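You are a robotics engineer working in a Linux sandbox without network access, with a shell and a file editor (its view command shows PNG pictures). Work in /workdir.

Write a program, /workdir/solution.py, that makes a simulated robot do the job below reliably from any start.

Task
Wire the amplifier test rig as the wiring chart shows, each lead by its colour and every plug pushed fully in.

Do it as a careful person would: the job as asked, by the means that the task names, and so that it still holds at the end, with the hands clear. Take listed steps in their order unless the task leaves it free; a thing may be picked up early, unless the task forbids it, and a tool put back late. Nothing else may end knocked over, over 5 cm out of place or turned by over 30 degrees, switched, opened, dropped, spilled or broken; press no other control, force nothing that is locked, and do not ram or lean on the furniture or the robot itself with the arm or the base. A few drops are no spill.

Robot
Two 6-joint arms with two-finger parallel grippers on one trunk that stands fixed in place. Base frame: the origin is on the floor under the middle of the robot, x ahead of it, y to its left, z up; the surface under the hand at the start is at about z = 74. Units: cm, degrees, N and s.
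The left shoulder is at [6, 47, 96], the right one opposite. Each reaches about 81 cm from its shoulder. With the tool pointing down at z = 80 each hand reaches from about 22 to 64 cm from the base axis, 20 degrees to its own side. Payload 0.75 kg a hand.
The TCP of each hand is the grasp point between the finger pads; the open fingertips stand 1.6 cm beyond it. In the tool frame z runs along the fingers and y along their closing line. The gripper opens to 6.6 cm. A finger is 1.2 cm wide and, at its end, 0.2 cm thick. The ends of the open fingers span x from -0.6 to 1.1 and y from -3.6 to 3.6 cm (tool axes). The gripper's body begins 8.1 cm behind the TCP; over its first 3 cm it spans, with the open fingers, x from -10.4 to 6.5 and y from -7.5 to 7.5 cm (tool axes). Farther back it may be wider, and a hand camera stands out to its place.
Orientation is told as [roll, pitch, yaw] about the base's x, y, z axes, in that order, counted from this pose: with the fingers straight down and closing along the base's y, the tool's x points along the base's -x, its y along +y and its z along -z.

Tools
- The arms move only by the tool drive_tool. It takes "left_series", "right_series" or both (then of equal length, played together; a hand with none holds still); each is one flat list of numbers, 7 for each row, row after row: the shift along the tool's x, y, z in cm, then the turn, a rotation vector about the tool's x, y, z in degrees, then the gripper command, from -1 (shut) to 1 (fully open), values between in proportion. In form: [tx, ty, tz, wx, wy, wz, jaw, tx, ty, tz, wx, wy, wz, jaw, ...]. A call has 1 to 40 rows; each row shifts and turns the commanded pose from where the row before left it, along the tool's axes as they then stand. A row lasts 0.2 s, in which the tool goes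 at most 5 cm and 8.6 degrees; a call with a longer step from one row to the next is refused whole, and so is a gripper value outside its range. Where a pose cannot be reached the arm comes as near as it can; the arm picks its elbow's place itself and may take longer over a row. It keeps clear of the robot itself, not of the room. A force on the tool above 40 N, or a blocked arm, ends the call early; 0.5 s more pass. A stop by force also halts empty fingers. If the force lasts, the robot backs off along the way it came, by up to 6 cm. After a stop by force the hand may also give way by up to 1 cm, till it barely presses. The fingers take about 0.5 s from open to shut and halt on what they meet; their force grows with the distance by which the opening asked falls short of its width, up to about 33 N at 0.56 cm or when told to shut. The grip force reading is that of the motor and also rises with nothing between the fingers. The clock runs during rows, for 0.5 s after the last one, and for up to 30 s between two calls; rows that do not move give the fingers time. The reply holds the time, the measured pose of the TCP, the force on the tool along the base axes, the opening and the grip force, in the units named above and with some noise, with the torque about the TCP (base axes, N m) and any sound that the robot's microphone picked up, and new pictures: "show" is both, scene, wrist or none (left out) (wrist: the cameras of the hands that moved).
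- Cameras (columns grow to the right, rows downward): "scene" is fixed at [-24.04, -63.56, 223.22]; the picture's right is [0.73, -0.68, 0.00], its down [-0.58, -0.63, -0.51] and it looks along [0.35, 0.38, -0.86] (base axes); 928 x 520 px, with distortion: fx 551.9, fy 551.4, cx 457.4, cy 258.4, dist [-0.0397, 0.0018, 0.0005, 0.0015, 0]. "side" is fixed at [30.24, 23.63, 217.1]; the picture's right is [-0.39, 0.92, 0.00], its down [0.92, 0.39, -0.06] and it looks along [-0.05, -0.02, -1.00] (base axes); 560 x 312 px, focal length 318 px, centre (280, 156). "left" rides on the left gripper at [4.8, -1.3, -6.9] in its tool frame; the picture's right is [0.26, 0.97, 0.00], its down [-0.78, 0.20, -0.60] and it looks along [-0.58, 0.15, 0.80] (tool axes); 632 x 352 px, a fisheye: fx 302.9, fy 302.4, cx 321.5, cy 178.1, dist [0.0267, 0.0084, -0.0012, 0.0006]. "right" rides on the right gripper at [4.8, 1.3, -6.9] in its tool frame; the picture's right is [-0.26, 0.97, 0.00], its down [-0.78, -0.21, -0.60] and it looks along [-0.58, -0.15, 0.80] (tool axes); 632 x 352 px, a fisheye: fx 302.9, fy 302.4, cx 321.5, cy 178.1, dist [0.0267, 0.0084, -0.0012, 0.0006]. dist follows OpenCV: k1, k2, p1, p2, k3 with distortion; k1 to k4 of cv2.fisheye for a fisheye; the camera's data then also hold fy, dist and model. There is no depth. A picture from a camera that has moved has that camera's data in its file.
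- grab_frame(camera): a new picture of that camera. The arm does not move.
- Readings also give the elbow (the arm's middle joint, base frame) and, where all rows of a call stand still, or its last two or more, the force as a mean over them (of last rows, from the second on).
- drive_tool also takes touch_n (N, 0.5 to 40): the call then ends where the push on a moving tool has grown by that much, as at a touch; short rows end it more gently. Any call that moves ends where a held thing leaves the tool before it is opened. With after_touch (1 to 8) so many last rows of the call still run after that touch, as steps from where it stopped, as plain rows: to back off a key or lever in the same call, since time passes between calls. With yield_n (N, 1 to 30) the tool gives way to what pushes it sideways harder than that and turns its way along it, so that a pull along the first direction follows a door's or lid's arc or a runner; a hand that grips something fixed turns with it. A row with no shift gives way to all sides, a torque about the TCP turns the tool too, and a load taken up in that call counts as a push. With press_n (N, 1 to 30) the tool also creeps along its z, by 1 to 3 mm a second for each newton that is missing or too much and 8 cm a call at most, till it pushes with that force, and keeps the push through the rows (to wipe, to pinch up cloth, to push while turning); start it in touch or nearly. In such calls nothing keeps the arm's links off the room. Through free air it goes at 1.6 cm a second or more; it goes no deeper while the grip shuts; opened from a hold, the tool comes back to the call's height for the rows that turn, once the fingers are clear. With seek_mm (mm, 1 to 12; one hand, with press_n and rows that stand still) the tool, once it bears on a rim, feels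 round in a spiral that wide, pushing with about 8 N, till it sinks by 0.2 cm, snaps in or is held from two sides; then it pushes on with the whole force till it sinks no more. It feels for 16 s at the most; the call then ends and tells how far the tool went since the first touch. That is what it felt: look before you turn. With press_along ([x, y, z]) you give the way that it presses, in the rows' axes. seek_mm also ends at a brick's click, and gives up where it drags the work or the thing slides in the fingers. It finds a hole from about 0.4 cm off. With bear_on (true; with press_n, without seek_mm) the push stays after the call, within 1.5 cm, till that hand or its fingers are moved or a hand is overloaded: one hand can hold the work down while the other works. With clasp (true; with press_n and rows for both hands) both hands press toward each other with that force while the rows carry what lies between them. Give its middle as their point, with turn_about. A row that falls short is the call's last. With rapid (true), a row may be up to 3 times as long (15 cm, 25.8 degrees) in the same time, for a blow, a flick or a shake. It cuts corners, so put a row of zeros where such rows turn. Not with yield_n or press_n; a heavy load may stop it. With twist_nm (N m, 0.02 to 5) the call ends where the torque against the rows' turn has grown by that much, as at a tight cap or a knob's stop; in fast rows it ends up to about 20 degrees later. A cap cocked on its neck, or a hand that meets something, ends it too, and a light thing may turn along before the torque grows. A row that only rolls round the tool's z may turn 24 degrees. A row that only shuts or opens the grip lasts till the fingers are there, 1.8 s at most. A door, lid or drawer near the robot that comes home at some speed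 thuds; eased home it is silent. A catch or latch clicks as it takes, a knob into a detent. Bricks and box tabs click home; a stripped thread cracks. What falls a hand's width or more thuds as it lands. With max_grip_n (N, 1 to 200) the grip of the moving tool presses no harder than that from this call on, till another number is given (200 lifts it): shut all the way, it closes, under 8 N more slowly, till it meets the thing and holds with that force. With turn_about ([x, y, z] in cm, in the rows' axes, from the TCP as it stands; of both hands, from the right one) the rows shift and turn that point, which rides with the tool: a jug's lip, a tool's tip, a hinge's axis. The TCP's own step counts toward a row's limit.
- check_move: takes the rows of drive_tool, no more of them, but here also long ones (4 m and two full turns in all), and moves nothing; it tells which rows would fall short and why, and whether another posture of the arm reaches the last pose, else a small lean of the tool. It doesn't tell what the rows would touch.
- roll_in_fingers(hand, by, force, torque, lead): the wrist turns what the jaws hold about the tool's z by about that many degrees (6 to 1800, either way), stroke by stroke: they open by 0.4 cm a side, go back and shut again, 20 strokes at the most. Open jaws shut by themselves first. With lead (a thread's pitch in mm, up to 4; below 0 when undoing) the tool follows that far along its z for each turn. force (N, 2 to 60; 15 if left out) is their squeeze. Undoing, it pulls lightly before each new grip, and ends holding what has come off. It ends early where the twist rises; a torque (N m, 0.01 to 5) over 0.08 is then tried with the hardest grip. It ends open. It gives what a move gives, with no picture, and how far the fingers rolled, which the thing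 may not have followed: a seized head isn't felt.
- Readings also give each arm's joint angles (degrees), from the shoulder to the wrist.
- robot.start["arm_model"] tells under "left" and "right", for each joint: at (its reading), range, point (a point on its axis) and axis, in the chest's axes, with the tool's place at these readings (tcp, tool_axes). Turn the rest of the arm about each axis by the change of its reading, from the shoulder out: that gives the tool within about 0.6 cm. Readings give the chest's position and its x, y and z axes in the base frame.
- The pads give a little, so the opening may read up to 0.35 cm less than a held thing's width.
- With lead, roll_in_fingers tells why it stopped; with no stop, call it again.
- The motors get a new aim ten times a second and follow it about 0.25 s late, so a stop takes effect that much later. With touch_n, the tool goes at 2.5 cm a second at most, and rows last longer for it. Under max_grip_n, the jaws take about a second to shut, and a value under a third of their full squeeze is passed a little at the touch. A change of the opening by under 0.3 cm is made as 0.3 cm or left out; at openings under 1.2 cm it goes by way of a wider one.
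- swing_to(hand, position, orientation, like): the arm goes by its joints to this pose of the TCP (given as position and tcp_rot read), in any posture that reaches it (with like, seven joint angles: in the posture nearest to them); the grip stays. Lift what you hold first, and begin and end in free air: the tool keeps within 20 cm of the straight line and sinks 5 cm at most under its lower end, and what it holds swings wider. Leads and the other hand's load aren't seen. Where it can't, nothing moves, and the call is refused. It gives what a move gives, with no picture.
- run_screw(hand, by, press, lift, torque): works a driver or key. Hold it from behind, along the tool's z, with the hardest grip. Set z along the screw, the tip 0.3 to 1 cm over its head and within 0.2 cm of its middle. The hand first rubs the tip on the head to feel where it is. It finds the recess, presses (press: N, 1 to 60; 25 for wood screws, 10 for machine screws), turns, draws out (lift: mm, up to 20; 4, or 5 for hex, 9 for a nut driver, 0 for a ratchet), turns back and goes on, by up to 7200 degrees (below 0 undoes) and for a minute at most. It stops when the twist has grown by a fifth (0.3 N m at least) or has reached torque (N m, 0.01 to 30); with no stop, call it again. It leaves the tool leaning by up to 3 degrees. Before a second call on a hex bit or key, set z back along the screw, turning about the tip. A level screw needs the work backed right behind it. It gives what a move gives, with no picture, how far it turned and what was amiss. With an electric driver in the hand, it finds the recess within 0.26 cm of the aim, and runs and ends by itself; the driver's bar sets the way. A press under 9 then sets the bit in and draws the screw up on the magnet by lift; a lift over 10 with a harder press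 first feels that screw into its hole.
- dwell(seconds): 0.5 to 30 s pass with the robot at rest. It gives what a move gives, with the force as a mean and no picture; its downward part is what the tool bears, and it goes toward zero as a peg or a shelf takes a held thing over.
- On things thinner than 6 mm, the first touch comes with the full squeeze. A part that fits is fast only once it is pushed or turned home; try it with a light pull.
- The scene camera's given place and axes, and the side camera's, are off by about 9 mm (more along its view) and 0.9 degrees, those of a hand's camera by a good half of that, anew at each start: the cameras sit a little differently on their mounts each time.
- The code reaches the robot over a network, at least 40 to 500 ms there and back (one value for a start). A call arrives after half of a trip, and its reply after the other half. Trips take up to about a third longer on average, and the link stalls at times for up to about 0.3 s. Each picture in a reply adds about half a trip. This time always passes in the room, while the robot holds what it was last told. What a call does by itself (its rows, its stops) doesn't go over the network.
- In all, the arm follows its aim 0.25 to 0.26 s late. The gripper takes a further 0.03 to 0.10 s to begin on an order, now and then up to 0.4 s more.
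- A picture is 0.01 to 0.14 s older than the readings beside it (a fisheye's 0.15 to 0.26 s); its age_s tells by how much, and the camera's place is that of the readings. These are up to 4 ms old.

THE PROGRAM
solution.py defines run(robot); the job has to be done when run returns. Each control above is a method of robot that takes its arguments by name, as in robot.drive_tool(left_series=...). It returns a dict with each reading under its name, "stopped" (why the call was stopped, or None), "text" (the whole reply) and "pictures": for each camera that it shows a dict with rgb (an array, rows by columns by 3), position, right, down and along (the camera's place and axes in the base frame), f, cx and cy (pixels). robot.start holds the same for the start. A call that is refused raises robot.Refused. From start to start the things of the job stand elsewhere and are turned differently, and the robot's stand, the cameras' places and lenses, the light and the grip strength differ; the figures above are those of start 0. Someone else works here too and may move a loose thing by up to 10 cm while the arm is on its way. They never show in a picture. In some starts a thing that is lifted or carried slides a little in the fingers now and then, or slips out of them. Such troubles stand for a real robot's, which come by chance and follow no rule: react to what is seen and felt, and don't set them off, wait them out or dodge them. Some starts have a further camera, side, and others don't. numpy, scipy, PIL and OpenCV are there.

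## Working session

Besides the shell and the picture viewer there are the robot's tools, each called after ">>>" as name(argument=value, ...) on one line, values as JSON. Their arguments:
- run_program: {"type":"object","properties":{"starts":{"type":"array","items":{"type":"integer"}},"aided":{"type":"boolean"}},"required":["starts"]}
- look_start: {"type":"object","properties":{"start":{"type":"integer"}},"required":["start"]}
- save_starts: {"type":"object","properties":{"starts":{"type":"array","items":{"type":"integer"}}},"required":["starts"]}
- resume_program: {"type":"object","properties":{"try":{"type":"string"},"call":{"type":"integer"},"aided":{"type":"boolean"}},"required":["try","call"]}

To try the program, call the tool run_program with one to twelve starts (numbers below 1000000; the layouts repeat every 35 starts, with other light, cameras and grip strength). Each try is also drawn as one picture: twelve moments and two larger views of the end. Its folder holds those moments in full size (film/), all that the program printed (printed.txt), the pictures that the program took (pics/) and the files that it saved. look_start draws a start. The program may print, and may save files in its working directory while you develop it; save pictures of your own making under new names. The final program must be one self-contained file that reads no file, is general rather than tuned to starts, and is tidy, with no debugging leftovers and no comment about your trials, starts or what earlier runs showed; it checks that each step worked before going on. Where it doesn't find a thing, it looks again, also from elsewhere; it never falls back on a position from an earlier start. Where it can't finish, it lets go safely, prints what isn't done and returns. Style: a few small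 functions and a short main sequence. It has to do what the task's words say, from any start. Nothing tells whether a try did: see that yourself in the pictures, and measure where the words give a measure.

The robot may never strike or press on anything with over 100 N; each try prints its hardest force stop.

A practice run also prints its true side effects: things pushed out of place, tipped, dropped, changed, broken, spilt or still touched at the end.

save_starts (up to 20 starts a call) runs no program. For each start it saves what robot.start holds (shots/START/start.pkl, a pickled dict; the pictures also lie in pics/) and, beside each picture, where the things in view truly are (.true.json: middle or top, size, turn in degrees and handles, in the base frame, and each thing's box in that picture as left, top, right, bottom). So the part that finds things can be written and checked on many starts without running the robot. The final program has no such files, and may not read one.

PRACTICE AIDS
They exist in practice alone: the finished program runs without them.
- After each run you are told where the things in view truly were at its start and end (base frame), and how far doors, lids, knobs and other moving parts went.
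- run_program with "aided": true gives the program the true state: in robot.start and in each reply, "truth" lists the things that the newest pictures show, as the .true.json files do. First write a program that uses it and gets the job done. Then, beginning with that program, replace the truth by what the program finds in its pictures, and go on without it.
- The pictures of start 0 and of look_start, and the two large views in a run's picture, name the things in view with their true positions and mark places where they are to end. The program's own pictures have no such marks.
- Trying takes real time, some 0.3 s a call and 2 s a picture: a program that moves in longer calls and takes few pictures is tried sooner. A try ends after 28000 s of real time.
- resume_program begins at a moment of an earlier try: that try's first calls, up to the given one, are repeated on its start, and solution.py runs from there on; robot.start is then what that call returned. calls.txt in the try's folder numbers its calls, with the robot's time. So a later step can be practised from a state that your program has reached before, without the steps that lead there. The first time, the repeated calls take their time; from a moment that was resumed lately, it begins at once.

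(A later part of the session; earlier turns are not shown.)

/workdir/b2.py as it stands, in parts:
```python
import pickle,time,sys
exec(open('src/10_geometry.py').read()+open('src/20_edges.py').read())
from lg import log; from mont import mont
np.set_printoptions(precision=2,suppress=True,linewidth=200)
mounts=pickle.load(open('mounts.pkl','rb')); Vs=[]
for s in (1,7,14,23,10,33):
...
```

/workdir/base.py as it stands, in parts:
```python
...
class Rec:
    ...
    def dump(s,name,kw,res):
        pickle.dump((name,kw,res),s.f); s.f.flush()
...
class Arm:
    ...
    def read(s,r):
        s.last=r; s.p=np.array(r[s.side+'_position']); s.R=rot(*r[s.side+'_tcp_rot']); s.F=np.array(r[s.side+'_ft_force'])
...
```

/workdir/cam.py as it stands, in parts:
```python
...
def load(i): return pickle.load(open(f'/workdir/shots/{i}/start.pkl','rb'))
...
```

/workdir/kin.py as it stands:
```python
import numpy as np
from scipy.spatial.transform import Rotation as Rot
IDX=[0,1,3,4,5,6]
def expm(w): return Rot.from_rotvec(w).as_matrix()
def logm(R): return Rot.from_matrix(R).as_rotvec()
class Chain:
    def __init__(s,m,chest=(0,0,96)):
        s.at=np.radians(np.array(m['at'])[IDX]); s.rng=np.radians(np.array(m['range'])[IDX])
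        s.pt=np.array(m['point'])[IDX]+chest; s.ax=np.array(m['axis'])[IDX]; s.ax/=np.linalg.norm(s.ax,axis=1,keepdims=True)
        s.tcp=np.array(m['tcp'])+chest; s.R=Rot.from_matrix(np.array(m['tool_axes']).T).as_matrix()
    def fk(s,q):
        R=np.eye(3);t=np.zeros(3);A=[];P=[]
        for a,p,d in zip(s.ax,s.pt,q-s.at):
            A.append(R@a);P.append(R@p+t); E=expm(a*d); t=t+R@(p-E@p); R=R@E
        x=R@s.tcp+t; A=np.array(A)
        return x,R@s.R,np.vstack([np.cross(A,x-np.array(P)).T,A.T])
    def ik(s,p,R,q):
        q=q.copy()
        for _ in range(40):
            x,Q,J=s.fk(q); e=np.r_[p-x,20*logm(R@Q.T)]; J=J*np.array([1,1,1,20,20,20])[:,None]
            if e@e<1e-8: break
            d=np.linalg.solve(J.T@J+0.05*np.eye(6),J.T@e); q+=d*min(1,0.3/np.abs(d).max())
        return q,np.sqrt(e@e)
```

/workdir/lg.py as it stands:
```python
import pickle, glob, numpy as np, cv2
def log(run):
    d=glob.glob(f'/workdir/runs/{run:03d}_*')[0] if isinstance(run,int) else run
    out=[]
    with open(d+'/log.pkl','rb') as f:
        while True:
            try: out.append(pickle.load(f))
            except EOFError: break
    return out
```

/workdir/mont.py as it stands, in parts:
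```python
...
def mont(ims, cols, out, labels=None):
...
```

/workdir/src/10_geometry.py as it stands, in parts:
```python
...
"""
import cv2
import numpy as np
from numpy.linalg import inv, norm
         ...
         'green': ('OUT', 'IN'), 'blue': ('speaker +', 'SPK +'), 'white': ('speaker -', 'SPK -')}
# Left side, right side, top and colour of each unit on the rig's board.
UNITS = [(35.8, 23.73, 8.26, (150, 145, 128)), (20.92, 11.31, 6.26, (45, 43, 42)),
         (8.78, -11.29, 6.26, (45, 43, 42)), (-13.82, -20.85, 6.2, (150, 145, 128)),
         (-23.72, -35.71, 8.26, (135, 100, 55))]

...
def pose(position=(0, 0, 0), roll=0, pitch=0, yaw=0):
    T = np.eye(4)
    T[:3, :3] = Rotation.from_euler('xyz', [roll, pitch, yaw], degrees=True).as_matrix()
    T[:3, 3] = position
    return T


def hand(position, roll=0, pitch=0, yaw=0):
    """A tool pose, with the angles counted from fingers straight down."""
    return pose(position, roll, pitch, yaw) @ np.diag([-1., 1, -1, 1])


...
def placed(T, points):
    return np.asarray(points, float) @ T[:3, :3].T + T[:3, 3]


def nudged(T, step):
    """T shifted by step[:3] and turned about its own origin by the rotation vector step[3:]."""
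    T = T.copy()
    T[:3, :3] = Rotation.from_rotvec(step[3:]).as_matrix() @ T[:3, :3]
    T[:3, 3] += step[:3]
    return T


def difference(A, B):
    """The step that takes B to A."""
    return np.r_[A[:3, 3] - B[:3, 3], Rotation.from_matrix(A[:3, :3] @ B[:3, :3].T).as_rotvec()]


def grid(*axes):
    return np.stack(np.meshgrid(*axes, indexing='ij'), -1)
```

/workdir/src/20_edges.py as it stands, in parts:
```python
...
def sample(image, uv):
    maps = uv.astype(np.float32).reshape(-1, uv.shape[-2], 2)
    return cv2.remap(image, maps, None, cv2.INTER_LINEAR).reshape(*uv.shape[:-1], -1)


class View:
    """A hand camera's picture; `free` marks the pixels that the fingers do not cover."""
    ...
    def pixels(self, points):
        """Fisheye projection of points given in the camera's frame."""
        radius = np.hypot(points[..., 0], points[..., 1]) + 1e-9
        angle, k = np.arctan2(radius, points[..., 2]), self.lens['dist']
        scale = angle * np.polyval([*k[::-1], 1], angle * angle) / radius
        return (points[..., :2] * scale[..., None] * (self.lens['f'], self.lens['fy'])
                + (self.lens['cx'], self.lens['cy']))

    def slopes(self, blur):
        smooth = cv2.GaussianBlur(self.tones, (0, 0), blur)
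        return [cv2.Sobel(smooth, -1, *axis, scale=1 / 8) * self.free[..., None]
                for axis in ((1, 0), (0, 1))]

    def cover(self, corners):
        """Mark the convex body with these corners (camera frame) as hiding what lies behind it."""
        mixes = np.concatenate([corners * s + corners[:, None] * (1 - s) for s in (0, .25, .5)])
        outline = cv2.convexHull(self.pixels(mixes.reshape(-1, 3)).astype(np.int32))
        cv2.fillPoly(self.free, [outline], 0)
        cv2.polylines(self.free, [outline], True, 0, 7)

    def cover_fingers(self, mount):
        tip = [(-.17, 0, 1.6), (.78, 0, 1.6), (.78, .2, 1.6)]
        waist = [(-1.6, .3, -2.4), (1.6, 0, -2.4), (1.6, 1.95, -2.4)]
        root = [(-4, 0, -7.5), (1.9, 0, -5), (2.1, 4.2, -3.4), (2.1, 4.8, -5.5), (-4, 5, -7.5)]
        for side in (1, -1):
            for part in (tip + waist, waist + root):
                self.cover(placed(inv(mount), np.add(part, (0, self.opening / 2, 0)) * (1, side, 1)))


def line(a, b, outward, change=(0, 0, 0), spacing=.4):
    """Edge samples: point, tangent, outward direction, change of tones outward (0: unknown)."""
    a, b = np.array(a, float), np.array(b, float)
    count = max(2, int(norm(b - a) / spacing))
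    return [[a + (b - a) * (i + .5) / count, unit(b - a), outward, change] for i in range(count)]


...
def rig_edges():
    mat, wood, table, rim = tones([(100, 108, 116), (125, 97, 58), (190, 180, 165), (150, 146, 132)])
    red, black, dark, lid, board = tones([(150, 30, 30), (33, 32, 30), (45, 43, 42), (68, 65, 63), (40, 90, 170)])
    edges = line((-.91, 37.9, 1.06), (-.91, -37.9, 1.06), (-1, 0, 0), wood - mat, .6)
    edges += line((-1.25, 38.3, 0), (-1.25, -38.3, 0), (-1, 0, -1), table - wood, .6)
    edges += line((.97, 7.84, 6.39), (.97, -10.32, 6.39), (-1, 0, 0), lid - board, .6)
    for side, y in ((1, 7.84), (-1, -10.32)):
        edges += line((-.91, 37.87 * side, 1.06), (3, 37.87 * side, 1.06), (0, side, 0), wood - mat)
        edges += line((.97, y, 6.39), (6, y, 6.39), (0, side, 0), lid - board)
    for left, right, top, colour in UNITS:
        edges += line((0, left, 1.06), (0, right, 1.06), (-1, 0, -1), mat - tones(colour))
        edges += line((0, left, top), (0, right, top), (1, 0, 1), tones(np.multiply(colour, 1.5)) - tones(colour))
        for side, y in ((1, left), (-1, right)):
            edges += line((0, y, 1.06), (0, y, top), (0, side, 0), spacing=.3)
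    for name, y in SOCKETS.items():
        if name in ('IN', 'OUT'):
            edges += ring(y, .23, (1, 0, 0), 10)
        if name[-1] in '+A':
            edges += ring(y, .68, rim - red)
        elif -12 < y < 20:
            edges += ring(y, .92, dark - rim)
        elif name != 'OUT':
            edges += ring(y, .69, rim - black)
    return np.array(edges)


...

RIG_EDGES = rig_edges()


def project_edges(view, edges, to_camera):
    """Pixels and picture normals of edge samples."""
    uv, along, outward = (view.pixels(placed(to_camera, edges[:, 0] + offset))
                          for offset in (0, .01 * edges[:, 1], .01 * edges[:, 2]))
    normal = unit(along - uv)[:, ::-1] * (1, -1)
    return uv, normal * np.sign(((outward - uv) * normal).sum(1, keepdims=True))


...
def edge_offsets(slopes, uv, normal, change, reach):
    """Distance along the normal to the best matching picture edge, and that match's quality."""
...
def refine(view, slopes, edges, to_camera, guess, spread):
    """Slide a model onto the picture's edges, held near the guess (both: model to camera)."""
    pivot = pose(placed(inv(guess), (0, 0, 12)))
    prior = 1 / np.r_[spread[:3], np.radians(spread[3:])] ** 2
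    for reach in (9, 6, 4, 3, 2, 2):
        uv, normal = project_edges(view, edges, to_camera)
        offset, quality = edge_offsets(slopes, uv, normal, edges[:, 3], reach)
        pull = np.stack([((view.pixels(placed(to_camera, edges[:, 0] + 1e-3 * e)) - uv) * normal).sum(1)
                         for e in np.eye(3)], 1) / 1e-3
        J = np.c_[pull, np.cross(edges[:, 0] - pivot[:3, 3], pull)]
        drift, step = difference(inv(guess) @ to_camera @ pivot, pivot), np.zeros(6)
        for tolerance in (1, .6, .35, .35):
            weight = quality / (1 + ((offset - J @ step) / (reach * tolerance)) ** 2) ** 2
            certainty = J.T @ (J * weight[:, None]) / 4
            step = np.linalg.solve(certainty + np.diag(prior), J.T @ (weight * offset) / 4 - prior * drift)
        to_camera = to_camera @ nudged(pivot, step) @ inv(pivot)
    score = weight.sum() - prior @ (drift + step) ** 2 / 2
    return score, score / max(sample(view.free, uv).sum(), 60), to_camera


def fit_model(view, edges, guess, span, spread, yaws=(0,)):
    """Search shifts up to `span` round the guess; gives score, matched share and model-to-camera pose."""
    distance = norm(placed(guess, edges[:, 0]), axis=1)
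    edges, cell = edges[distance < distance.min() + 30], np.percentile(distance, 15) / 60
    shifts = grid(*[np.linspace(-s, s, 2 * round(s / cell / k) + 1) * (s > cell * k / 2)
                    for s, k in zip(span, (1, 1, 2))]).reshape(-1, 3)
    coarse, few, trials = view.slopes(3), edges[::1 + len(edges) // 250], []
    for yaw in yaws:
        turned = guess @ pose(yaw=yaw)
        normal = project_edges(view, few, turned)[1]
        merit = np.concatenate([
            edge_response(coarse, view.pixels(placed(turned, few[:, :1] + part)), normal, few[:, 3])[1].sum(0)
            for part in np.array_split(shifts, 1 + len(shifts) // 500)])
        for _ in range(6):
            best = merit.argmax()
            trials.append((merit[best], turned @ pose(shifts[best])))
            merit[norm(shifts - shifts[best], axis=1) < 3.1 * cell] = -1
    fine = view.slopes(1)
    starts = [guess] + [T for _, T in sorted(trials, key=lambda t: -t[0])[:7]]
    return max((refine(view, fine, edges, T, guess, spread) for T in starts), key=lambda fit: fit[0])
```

View /workdir/v/a.png

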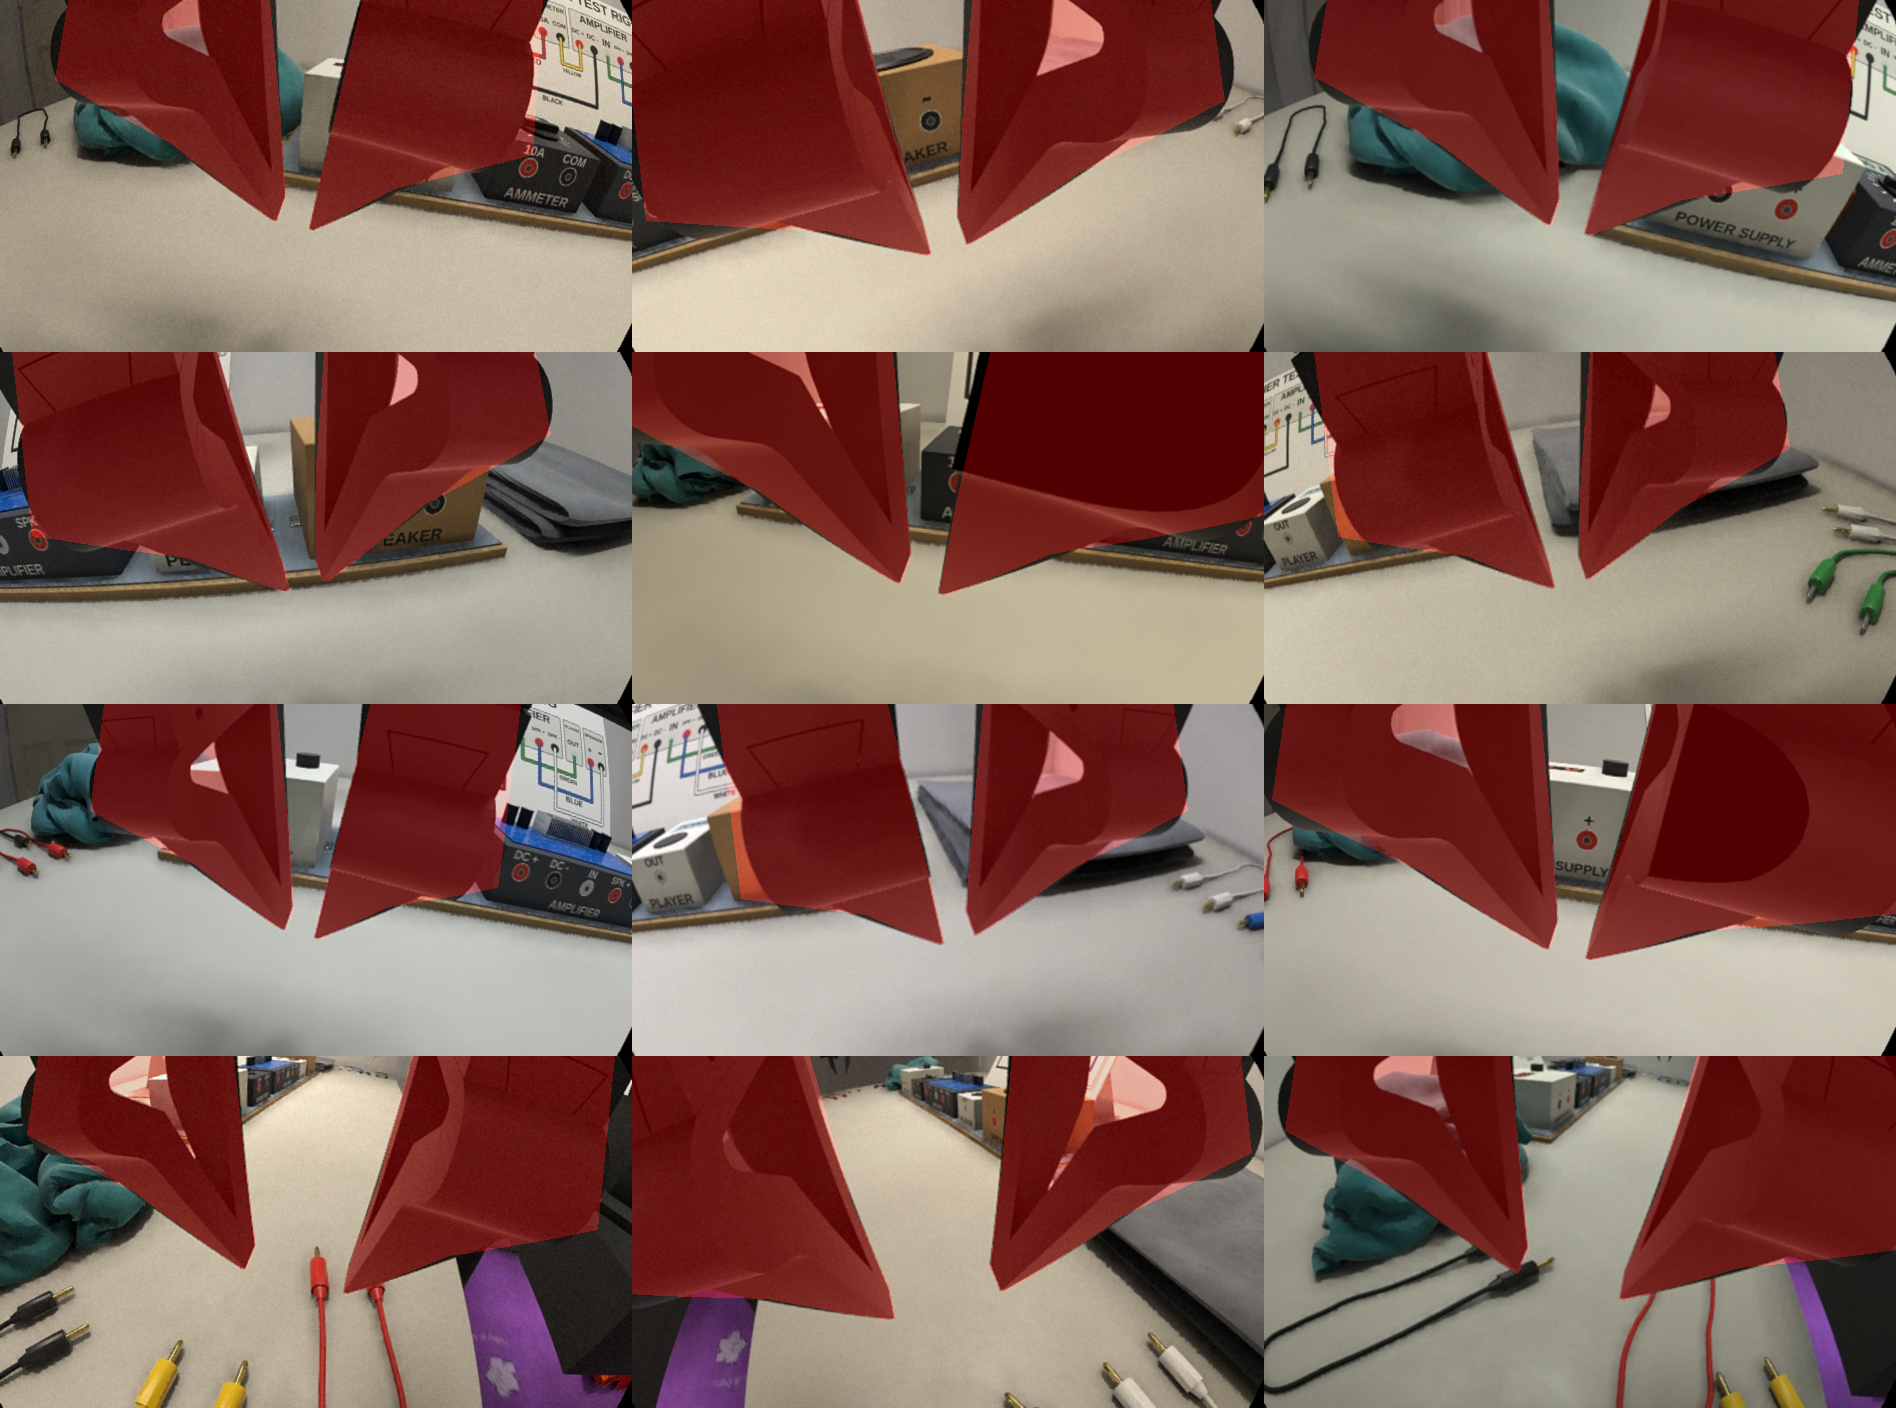

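```bash
cd /workdir; python - <<'E'
s=open('src/20_edges.py').read()
s=s.replace("""        waist = [(-1.6, .3, -2.4), (1.6, 0, -2.4), (1.6, 1.95, -2.4)]
        root = [(-4, 0, -7.5), (1.9, 0, -5), (2.1, 4.2, -3.4), (2.1, 4.8, -5.5), (-4, 5, -7.5)]
""","""        waist = [(-1.3, .3, -1.3), (1, .4, -2.4), (1.6, 1.9, -2.5)]
        root = [(-4.4, 2, -15), (-1.3, 1, -8.4), (1, 3.9, -3.8), (2.5, 3.1, -4.9), (-6, 4.5, -7.4)]
""").replace("True, 0, 7)","True, 0, 5)")
open('src/20_edges.py','w').write(s)
E
cat > b3.py <<'E'
import pickle,time,sys
exec(open('src/10_geometry.py').read()+open('src/20_edges.py').read())
from lg import log; from mont import mont; from kin import Chain,IDX
np.set_printoptions(precision=2,suppress=True,linewidth=200)
mounts=pickle.load(open('mounts.pkl','rb')); D=pickle.load(open('a2.pkl','rb')); out={}
RIG={1:(51.08,-2.82,-.25),7:(46.09,-7.96,0),14:(51.77,13.02,.5),19:(51.62,-7.66,0),33:(52.63,12.63,.3),34:(41.41,2.11,0),23:(51.46,6.63,-.5),10:(52.3,2.25,0)}
for s in RIG:
    L=log(f'runs/019_start{s}')
    for side in('left','right'):
        ch=Chain(L[0][2]['arm_model'][side]); row=[]; t0=time.time()
        for k in (1,2,3,4,5,6,7,12):
            r=L[k][2]; v=View(r['pictures'][side],r[side+'_gripper_width']); v.cover_fingers(mounts[s,side]); T=hand(r[side+'_position'],*r[side+'_tcp_rot'])
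            guess=inv(T@mounts[s,side])@pose((*RIG[s][:2],74))
            sc,sh,C=fit_model(v,RIG_EDGES,guess,(3,3,2),(2,2,2,4,4,4),(-3,0,3))
            q,_=ch.ik(T[:3,3],T[:3,:3],np.radians(r[side+'_joint angles'])[IDX])
            out[s,side,k]=dict(sc=sc,sh=sh,C=C,q=q,ch=ch); row.append(f'{k}:{sc:3.0f}/{sh:.2f}')
        print(s,side[0],' '.join(row),round(time.time()-t0,1))
pickle.dump(out,open('b3.pkl','wb'))
E
python b3.py
cat > b4.py <<'E'
import pickle,time,sys
exec(open('src/10_geometry.py').read()+open('src/20_edges.py').read())
from kin import *
np.set_printoptions(precision=2,suppress=True,linewidth=200)
mounts=pickle.load(open('mounts.pkl','rb')); D={k:d for k,d in pickle.load(open('b3.pkl','rb')).items() if d['sc']>110 and d['sh']>.45}
S=sorted({k[0] for k in D}); A6=np.load('a6.npy')
for k,d in D.items():
    x,Q,J=d['ch'].fk(d['q']); d['J']=J; T=np.eye(4); T[:3,:3],T[:3,3]=Q,x; d['T']=T
    row=A6[(A6[:,0]==k[0])&(A6[:,1]==(k[1]=='left'))&(A6[:,2]==k[2])][0]; d['lag']=row[3:9]
    com=x-Q[:,2]*10; d['g']=-(J[:3].T+np.cross(J[3:].T,com-x))[:,2]
def err(x,k,d,mode):
    i=S.index(k[0]); rig=x[16*i:16*i+4]; dq=x[16*i+4+6*(k[1]=='right'):][:6].copy(); c=x[16*len(S):]
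    if mode>=1: dq[1:5]+=c[:4]*d['g'][1:5]/10
    if mode>=2: dq[3:5]+=c[4:6]*np.tanh(d['g'][3:5]/.7)
    if mode>=3: dq+=c[6:12]*np.tanh(d['lag']/.2)
    T=nudged(d['T'],d['J']@np.radians(dq)); P=pose(rig[:3],yaw=rig[3]); seen=P@inv(d['C'])@inv(mounts[k[:2]])
    piv=inv(T)@P@pose((0,np.clip((inv(P)@T)[1,3],-30,30),4))
    return np.r_[difference(seen@piv,T@piv)[:3],np.degrees(difference(seen,T)[3:])]
for mode in (0,1,2,3):
    def f(x):
        o=[err(x,k,d,mode)/[.1,.1,.1,.3,.3,.3] for k,d in D.items()]
        for i in range(len(S)): o+=[[(x[16*i+2]-74)/.05],x[16*i+4:16*i+16]/np.tile([.8,.5,.5,2,2,2],2)]
        return np.concatenate(o+[x[16*len(S):]/3])
    x=np.zeros(16*len(S)+12)
    for i in range(len(S)): x[16*i:16*i+3]=50,0,74
    r=least_squares(f,x,loss='soft_l1',max_nfev=25); x=r.x; E=np.array([err(x,k,d,mode) for k,d in D.items()])
    print(mode,round(r.cost),'c',x[16*len(S):],'rms',np.sqrt((E**2).mean(0)),'max',np.abs(E).max(0))
    X=x[:16*len(S)].reshape(-1,16); print('  dq mean',X[:,4:].reshape(-1,6).mean(0),'sd',X[:,4:].reshape(-1,6).std(0))
print(X[:,:4])
E
time python b4.py
```

```text
1 l 1:221/0.46 2:332/0.46 3: 92/0.50 4:129/0.56 5:300/0.50 6:142/0.48 7: 27/0.44 12:179/0.49 1.7
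1 r 1:205/0.57 2:271/0.45 3: 97/0.53 4:141/0.54 5:236/0.47 6: 47/0.35 7: 69/0.60 12:173/0.51 1.8
7 l 1:205/0.39 2:248/0.38 3: 64/0.53 4:159/0.52 5:294/0.45 6: 78/0.38 7:  5/0.08 12: 68/0.54 1.8
7 r 1:297/0.49 2:313/0.41 3:117/0.50 4:137/0.52 5: 64/0.08 6: 32/0.09 7:100/0.60 12:228/0.46 2.2
14 l 1:214/0.50 2:337/0.47 3:179/0.47 4:164/0.51 5:256/0.48 6: 90/0.48 7:126/0.52 12:230/0.41 1.9
14 r 1:113/0.38 2:272/0.46 3: 82/0.64 4: 60/0.49 5:240/0.43 6: 77/0.48 7:  0/0.00 12:140/0.50 1.4
19 l 1:169/0.41 2:291/0.42 3: 98/0.59 4:101/0.60 5:273/0.44 6: 68/0.37 7:  3/0.04 12:136/0.43 1.6
19 r 1:243/0.45 2:376/0.45 3:179/0.52 4:193/0.53 5:311/0.51 6:141/0.54 7:120/0.60 12:193/0.45 1.8
33 l 1:330/0.47 2:445/0.46 3:209/0.48 4:226/0.53 5:297/0.47 6:200/0.49 7:132/0.51 12:224/0.44 1.8
33 r 1:143/0.52 2:269/0.52 3: 68/0.60 4: 72/0.54 5:328/0.51 6: 98/0.55 7:  0/0.00 12:110/0.55 1.3
34 l 1:236/0.34 2:108/0.43 3: 56/0.33 4:186/0.31 5:294/0.43 6:115/0.41 7: 86/0.40 12: 73/0.49 2.6
34 r 1:242/0.44 2: 90/0.52 3: 54/0.36 4:234/0.36 5:294/0.49 6:100/0.47 7: 66/0.48 12: 13/0.06 2.3
23 l 1:270/0.47 2:423/0.49 3:188/0.52 4:210/0.54 5:289/0.49 6:177/0.52 7:107/0.59 12:177/0.43 1.7
23 r 1: 76/0.36 2:195/0.44 3: 97/0.59 4: 92/0.51 5:213/0.42 6: 71/0.48 7:  0/0.00 12:147/0.46 1.4
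10 l 1:173/0.55 2:289/0.48 3:123/0.52 4:155/0.52 5:212/0.49 6: 48/0.46 7: 89/0.60 12:230/0.45 1.8
10 r 1:160/0.48 2:297/0.45 3: 98/0.53 4:144/0.58 5:220/0.43 6:129/0.50 7: 41/0.66 12:173/0.48 1.6
0 229 c [0. 0. 0. 0. 0. 0. 0. 0. 0. 0. 0. 0.] rms [0.17 0.16 0.11 0.25 0.88 0.19] max [1.17 0.8  0.3  0.71 2.21 0.7 ]
  dq mean [ 0.05 -0.04 -0.1  -0.63  0.21 -0.16] sd [1.28 0.37 0.44 2.04 1.23 0.9 ]
1 400 c [ 0.01 -0.12  0.17  0.07  0.    0.    0.    0.    0.    0.    0.    0.  ] rms [0.67 0.32 0.13 0.56 0.87 0.26] max [4.84 1.52 0.5  1.54 2.24 1.36]
  dq mean [ 0.23  0.06  0.09 -0.6   0.25 -0.11] sd [1.26 0.53 0.61 1.75 0.94 0.7 ]
2 244 c [ 0.02 -0.19  0.24 -0.45  0.08  0.13  0.    0.    0.    0.    0.    0.  ] rms [0.38 0.18 0.1  0.23 0.86 0.23] max [2.89 1.07 0.24 0.58 2.22 0.75]
  dq mean [ 0.1   0.04  0.12 -0.66  0.32 -0.17] sd [1.25 0.46 0.51 2.04 1.13 0.79]
3 566 c [ 0.03 -0.11  0.25 -0.37 -0.08  0.07  0.07 -0.05 -0.09  0.64  0.    0.17] rms [0.82 0.55 0.15 1.24 0.87 0.35] max [5.98 3.2  0.47 3.86 2.14 1.36]
  dq mean [ 0.29  0.03  0.05 -0.37  0.2  -0.09] sd [1.4  0.54 0.67 1.18 0.87 0.59]
[[51.18 -2.26 73.72  0.48]
 [46.46 -6.56 73.81 -0.47]
 [52.07  2.21 73.98 -0.15]
 [51.01  9.47 73.87 -0.74]
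 [50.31 -5.45 73.92  1.82]
 [51.07  5.9  73.93 -0.47]
 [51.69 10.85 73.83 -1.18]
 [48.42  1.28 74.01  0.12]]
real	1m38.068s
user	1m45.813s
sys	0m0.114s
```

```bash
cd /workdir; cat > b5.py <<'E'
import pickle,time,sys
exec(open('src/10_geometry.py').read()+open('src/20_edges.py').read())
from lg import log; from mont import mont
np.set_printoptions(precision=2,suppress=True,linewidth=200)
mounts=pickle.load(open('mounts.pkl','rb')); D=pickle.load(open('b3.pkl','rb')); ims=[]
for key,y0 in (((33,'left',2),38),((33,'right',2),2),((23,'left',2),38),((19,'right',2),2)):
    r=log(f'runs/019_start{key[0]}')[key[2]][2]; v=View(r['pictures'][key[1]],6.6); C=D[key]['C']; row=[]
    for z in (8.26,6.26):
        P=grid(13-np.arange(160)/10,y0-np.arange(420)/10,[z])[:,:,0]; a=sample(v.lens['rgb'],v.pixels(placed(C,P)))[...,::-1]; a=cv2.resize(a,None,fx=2,fy=2)
        for X in (0,10,11): cv2.line(a,(0,int((13-X)*20)),(30,int((13-X)*20)),(0,255,0)); a[int((13-X)*20),::8]=(0,255,0)
        ims.append(a)
mont(ims,2,'v/a.png')
E
python b5.py
```

```text
(no output)
```

View /workdir/v/a.png

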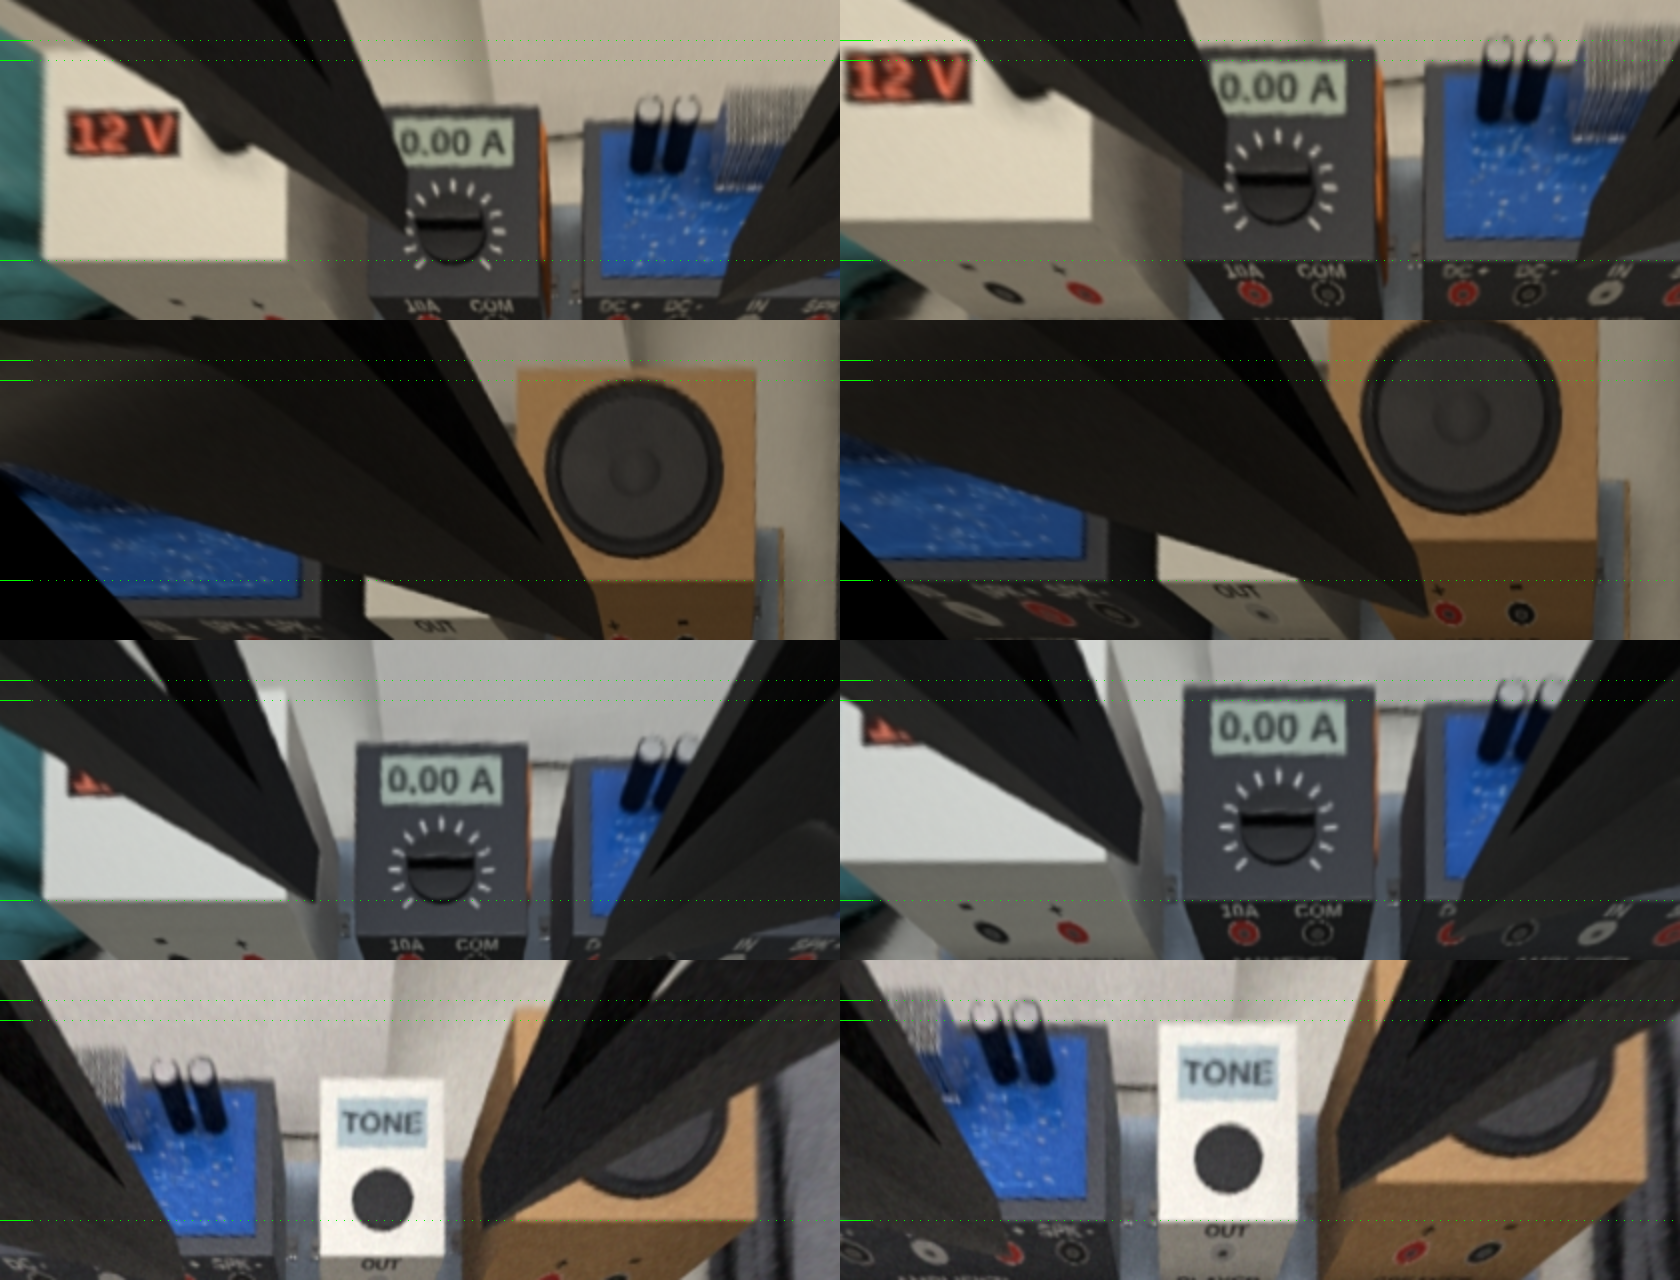

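```bash
cd /workdir; python - <<'E'
s=open('src/10_geometry.py').read()
s=s.replace("""# Left side, right side, top and colour of each unit on the rig's board.
UNITS = [(35.8, 23.73, 8.26, (150, 145, 128)), (20.92, 11.31, 6.26, (45, 43, 42)),
         (8.78, -11.29, 6.26, (45, 43, 42)), (-13.82, -20.85, 6.2, (150, 145, 128)),
         (-23.72, -35.71, 8.26, (135, 100, 55))]""","""# Left side, right side, top, back and colour of each unit on the rig's board.
UNITS = [(35.8, 23.73, 8.26, 10.5, (150, 145, 128)), (20.92, 11.31, 6.26, 10.7, (45, 43, 42)),
         (8.78, -11.29, 6.26, 9.8, (45, 43, 42)), (-13.82, -20.85, 6.2, 9.8, (150, 145, 128)),
         (-23.72, -35.71, 8.26, 10.5, (135, 100, 55))]""")
open('src/10_geometry.py','w').write(s)
s=open('src/20_edges.py').read()
s=s.replace("for left, right, top, colour in UNITS:","for left, right, top, back, colour in UNITS:")
s=s.replace("""        for side, y in ((1, left), (-1, right)):
            edges += line((0, y, 1.06), (0, y, top), (0, side, 0), spacing=.3)
""","""        edges += line((back, left, top), (back, right, top), (1, 0, 0), spacing=.6)
        for side, y in ((1, left), (-1, right)):
            edges += line((0, y, 1.06), (0, y, top), (0, side, 0), spacing=.3)
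            edges += line((0, y, top), (back, y, top), (0, side, 0), spacing=.8)
""")
s=s.replace("""    return score, score / max(sample(view.free, uv).sum(), 60), to_camera
""","""    return Fit(score, score / max(sample(view.free, uv).sum(), 60), to_camera, pivot, certainty)
""").replace("key=lambda fit: fit[0])","key=lambda fit: fit.score)").replace("RIG_EDGES = rig_edges()\n","RIG_EDGES = rig_edges()\nFit = namedtuple('Fit', 'score share to_camera pivot certainty')\n")
open('src/20_edges.py','w').write(s)
s=open('src/10_geometry.py').read().replace("import cv2\n","from collections import namedtuple\n\nimport cv2\n"); open('src/10_geometry.py','w').write(s)
E
cat > b3.py <<'E'
import pickle,time,sys
exec(open('src/10_geometry.py').read()+open('src/20_edges.py').read())
from lg import log; from mont import mont; from kin import Chain,IDX
np.set_printoptions(precision=2,suppress=True,linewidth=200)
mounts=pickle.load(open('mounts.pkl','rb')); D=pickle.load(open('a2.pkl','rb')); out={}; back={}
for s in (1,7,14,19,33,34,23,10):
    L=log(f'runs/019_start{s}')
    for side in('left','right'):
        ch=Chain(L[0][2]['arm_model'][side]); row=[]; t0=time.time()
        for k in (1,2,3,4,5,6,7,12):
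            d=D[s,side,k]
            if d['sc']<55: continue
            r=L[k][2]; v=View(r['pictures'][side],r[side+'_gripper_width']); v.cover_fingers(mounts[s,side]); T=hand(r[side+'_position'],*r[side+'_tcp_rot'])
            G=np.eye(4); G[:3,:3],G[:3,3]=d['R'],d['t']
            f=fit_model(v,RIG_EDGES,inv(G),(1,1,1),(2,2,2,4,4,4))
            q,_=ch.ik(T[:3,3],T[:3,:3],np.radians(r[side+'_joint angles'])[IDX])
            out[s,side,k]=dict(f._asdict(),q=q,ch=ch); row.append(f'{k}:{f.score:3.0f}/{f.share:.2f}')
            for i,u in enumerate(UNITS):
                e=np.array(line((u[3],u[0],u[2]),(u[3],u[1],u[2]),(1,0,0))); uv,n=project_edges(v,e,f.to_camera); o,w=edge_offsets(v.slopes(1),uv,n,e[:,3],2)
                px=((v.pixels(placed(f.to_camera,e[:,0]+(.01,0,0)))-uv)*n).sum(1)/.01
                if (w>.4).sum()>8 and f.score>150: back.setdefault(i,[]).append(np.median((o/px)[w>.4]))
        print(s,side[0],' '.join(row),round(time.time()-t0,1))
print({i:(np.median(b).round(2),np.std(b).round(2)) for i,b in back.items()})
pickle.dump(out,open('b3.pkl','wb'))
E
python b3.py
cat > b4.py <<'E'
import pickle,time,sys
exec(open('src/10_geometry.py').read()+open('src/20_edges.py').read())
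from kin import *
np.set_printoptions(precision=2,suppress=True,linewidth=200)
mounts=pickle.load(open('mounts.pkl','rb')); D={k:d for k,d in pickle.load(open('b3.pkl','rb')).items() if d['score']>110 and d['share']>.3}
S=sorted({k[0] for k in D}); A6=np.load('a6.npy')
RIG={1:(51.08,-2.82,-.25),7:(46.09,-7.96,0),14:(51.77,13.02,.5),19:(51.62,-7.66,0),33:(52.63,12.63,.3),34:(41.41,2.11,0),23:(51.46,6.63,-.5),10:(52.3,2.25,0)}
for k,d in D.items():
    x,Q,J=d['ch'].fk(d['q']); d['J']=J; T=np.eye(4); T[:3,:3],T[:3,3]=Q,x; d['T']=T
    row=A6[(A6[:,0]==k[0])&(A6[:,1]==(k[1]=='left'))&(A6[:,2]==k[2])][0]; d['lag']=row[3:9]
    com=x-Q[:,2]*10; d['g']=-(J[:3].T+np.cross(J[3:].T,com-x))[:,2]
    d['W']=inv(np.linalg.cholesky(inv(d['certainty']+1e-2*np.eye(6))+np.diag([.07]*3+[np.radians(.15)]*3)**2))
def err(x,k,d,mode):
    i=S.index(k[0]); rig=x[16*i:16*i+4]; dq=x[16*i+4+6*(k[1]=='right'):][:6].copy(); c=x[16*len(S):]
    if mode>=1: dq[1:5]+=c[:4]*d['g'][1:5]/10
    if mode>=2: dq[3:5]+=c[4:6]*np.tanh(d['g'][3:5]/.7)
    if mode>=3: dq+=c[6:12]*np.tanh(d['lag']/.2)
    T=nudged(d['T'],d['J']@np.radians(dq)); P=pose(rig[:3],yaw=rig[3])
    return difference(inv(d['to_camera'])@inv(T@mounts[k[:2]])@P@d['pivot'],d['pivot'])
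x=np.zeros(16*len(S)+12)
for i,s in enumerate(S): x[16*i:16*i+4]=*RIG[s][:2],74,RIG[s][2]
for mode in (0,1,2,3):
    def f(x):
        o=[d['W']@err(x,k,d,mode) for k,d in D.items()]
        for i in range(len(S)): o+=[[(x[16*i+2]-74)/.05],x[16*i+4:16*i+16]/np.tile([.8,.5,.5,2,2,2],2)]
        return np.concatenate(o+[x[16*len(S):]/3])
    r=least_squares(f,x,method='lm',max_nfev=700); x=r.x; E=np.array([err(x,k,d,mode) for k,d in D.items()])*([1]*3+[57.3]*3)
    print(mode,round(r.cost),'c',x[16*len(S):],'rms',np.sqrt((E**2).mean(0)),'max',np.abs(E).max(0))
    X=x[:16*len(S)].reshape(-1,16); print('  dq mean',X[:,4:].reshape(-1,6).mean(0),'sd',X[:,4:].reshape(-1,6).std(0))
    if mode==1:
        for j in (1,2,3,4,5,6,7,12): m=np.array([k[2]==j for k in D]); print('    pose',j,E[m].mean(0),E[m].std(0))
print(X[:,:4])
E
time python b4.py
```

```text
1 l 1:239/0.46 2:366/0.46 3:119/0.51 4:145/0.57 5:332/0.47 6:165/0.46 12:216/0.48 1.2
1 r 1:233/0.55 2:315/0.45 3:116/0.52 4:149/0.50 5:258/0.45 6: 50/0.31 7: 87/0.61 12:197/0.46 1.4
7 l 1:224/0.40 2:280/0.39 3: 78/0.53 4:168/0.51 5:329/0.44 6: 88/0.39 12:101/0.50 1.1
7 r 1:325/0.48 2:345/0.40 3:144/0.47 4:161/0.47 5:407/0.51 6:135/0.45 7:128/0.59 12:257/0.46 1.5
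14 l 1:265/0.52 2:376/0.47 3:207/0.46 4:189/0.50 5:253/0.44 6:104/0.49 7:166/0.53 12:253/0.41 1.5
14 r 2:296/0.46 3:102/0.60 4: 68/0.49 5:263/0.41 6: 85/0.43 12:169/0.45 0.9
19 l 1:187/0.42 2:319/0.43 3:119/0.58 4:111/0.58 5:302/0.43 6: 73/0.36 12:173/0.42 1.0
19 r 1:279/0.45 2:405/0.44 3:203/0.49 4:211/0.49 5:340/0.50 6:141/0.46 7:149/0.59 12:218/0.44 1.5
33 l 1:387/0.48 2:498/0.47 3:238/0.45 4:275/0.54 5:304/0.44 6:209/0.46 7:169/0.51 12:254/0.44 1.6
33 r 1:156/0.52 2:292/0.52 3: 90/0.63 4: 70/0.39 5:355/0.49 6:106/0.54 12:144/0.50 1.0
34 l 1:268/0.34 2:160/0.42 3: 96/0.43 4:225/0.33 5:320/0.41 6:128/0.42 7: 96/0.39 12:107/0.48 1.4
34 r 1:272/0.43 2:129/0.45 4:260/0.35 5:314/0.45 6:113/0.46 7: 69/0.46 1.0
23 l 1:311/0.48 2:469/0.49 3:213/0.50 4:246/0.55 5:298/0.46 6:188/0.47 7:134/0.58 12:211/0.44 1.5
23 r 2:216/0.43 3:107/0.54 4: 95/0.52 5:226/0.41 6: 86/0.43 12:174/0.42 1.0
10 l 1:212/0.56 2:329/0.48 3:150/0.51 4:190/0.54 5:241/0.48 6: 43/0.33 7:110/0.59 12:264/0.44 1.4
10 r 1:181/0.49 2:322/0.45 3:121/0.51 4:155/0.55 5:250/0.43 6:145/0.45 7: 56/0.64 12:202/0.46 1.3
{0: (np.float64(0.01), np.float64(0.07)), 1: (np.float64(0.01), np.float64(0.1)), 3: (np.float64(0.23), np.float64(0.2)), 4: (np.float64(0.08), np.float64(0.23)), 2: (np.float64(-0.02), np.float64(0.2))}
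0 347 c [0. 0. 0. 0. 0. 0. 0. 0. 0. 0. 0. 0.] rms [0.15 0.12 0.2  0.17 0.76 0.15] max [0.45 0.32 0.43 0.54 1.71 0.52]
  dq mean [-0.12  0.05 -0.04 -0.49  0.13 -0.05] sd [0.86 0.28 0.33 2.13 1.41 1.52]
1 340 c [ 0.02 -0.06  0.51  0.01  0.    0.    0.    0.    0.    0.    0.    0.  ] rms [0.15 0.11 0.19 0.18 0.74 0.17] max [0.44 0.3  0.42 0.63 1.68 0.51]
  dq mean [-0.12  0.    0.07 -0.51  0.17 -0.06] sd [0.86 0.27 0.32 2.14 1.41 1.55]
    pose 1 [ 0.19  0.08  0.23 -0.09  0.67 -0.04] [0.12 0.13 0.08 0.13 0.27 0.09]
    pose 2 [ 0.12  0.01  0.1  -0.06  0.7  -0.03] [0.07 0.05 0.06 0.11 0.29 0.1 ]
    pose 3 [ 0.16  0.    0.17 -0.06  0.49 -0.05] [0.07 0.08 0.05 0.1  0.19 0.2 ]
    pose 4 [ 0.06  0.03  0.15 -0.13  0.57 -0.1 ] [0.06 0.08 0.07 0.16 0.25 0.18]
    pose 5 [ 0.   -0.02  0.18 -0.05  0.97 -0.02] [0.07 0.05 0.11 0.14 0.31 0.15]
    pose 6 [ 0.03  0.01  0.04 -0.01  0.61 -0.11] [0.07 0.03 0.09 0.19 0.27 0.16]
    pose 7 [0.05 0.01 0.12 0.07 0.45 0.03] [0.05 0.05 0.04 0.11 0.11 0.13]
    pose 12 [ 0.11 -0.02  0.2  -0.15  0.69 -0.17] [0.16 0.22 0.14 0.24 0.28 0.14]
2 338 c [ 0.02 -0.08 -0.05 -0.18  0.1   0.07  0.    0.    0.    0.    0.    0.  ] rms [0.15 0.11 0.19 0.18 0.74 0.17] max [0.45 0.3  0.42 0.63 1.68 0.5 ]
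  dq mean [-0.13  0.    0.1  -0.52  0.16 -0.07] sd [0.85 0.27 0.32 2.13 1.41 1.55]
3 331 c [ 0.03 -0.06 -0.06 -0.1   0.09  0.07 -0.04  0.01 -0.01 -0.08 -0.02 -0.12] rms [0.15 0.11 0.18 0.18 0.73 0.16] max [0.46 0.3  0.41 0.67 1.68 0.48]
  dq mean [-0.13 -0.04  0.07 -0.5   0.17 -0.08] sd [0.85 0.25 0.31 2.15 1.42 1.54]
[[51.2  -2.51 73.89  0.17]
 [46.04 -7.98 73.91 -0.18]
 [52.11  2.21 73.9  -0.12]
 [51.64 12.93 73.92  0.67]
 [51.54 -7.53 73.87  0.31]
 [51.49  6.65 73.9  -0.65]
 [51.91 11.97 73.91 -0.55]
 [41.2   2.16 73.91 -0.07]]
real	0m21.445s
user	0m21.548s
sys	0m0.056s
```

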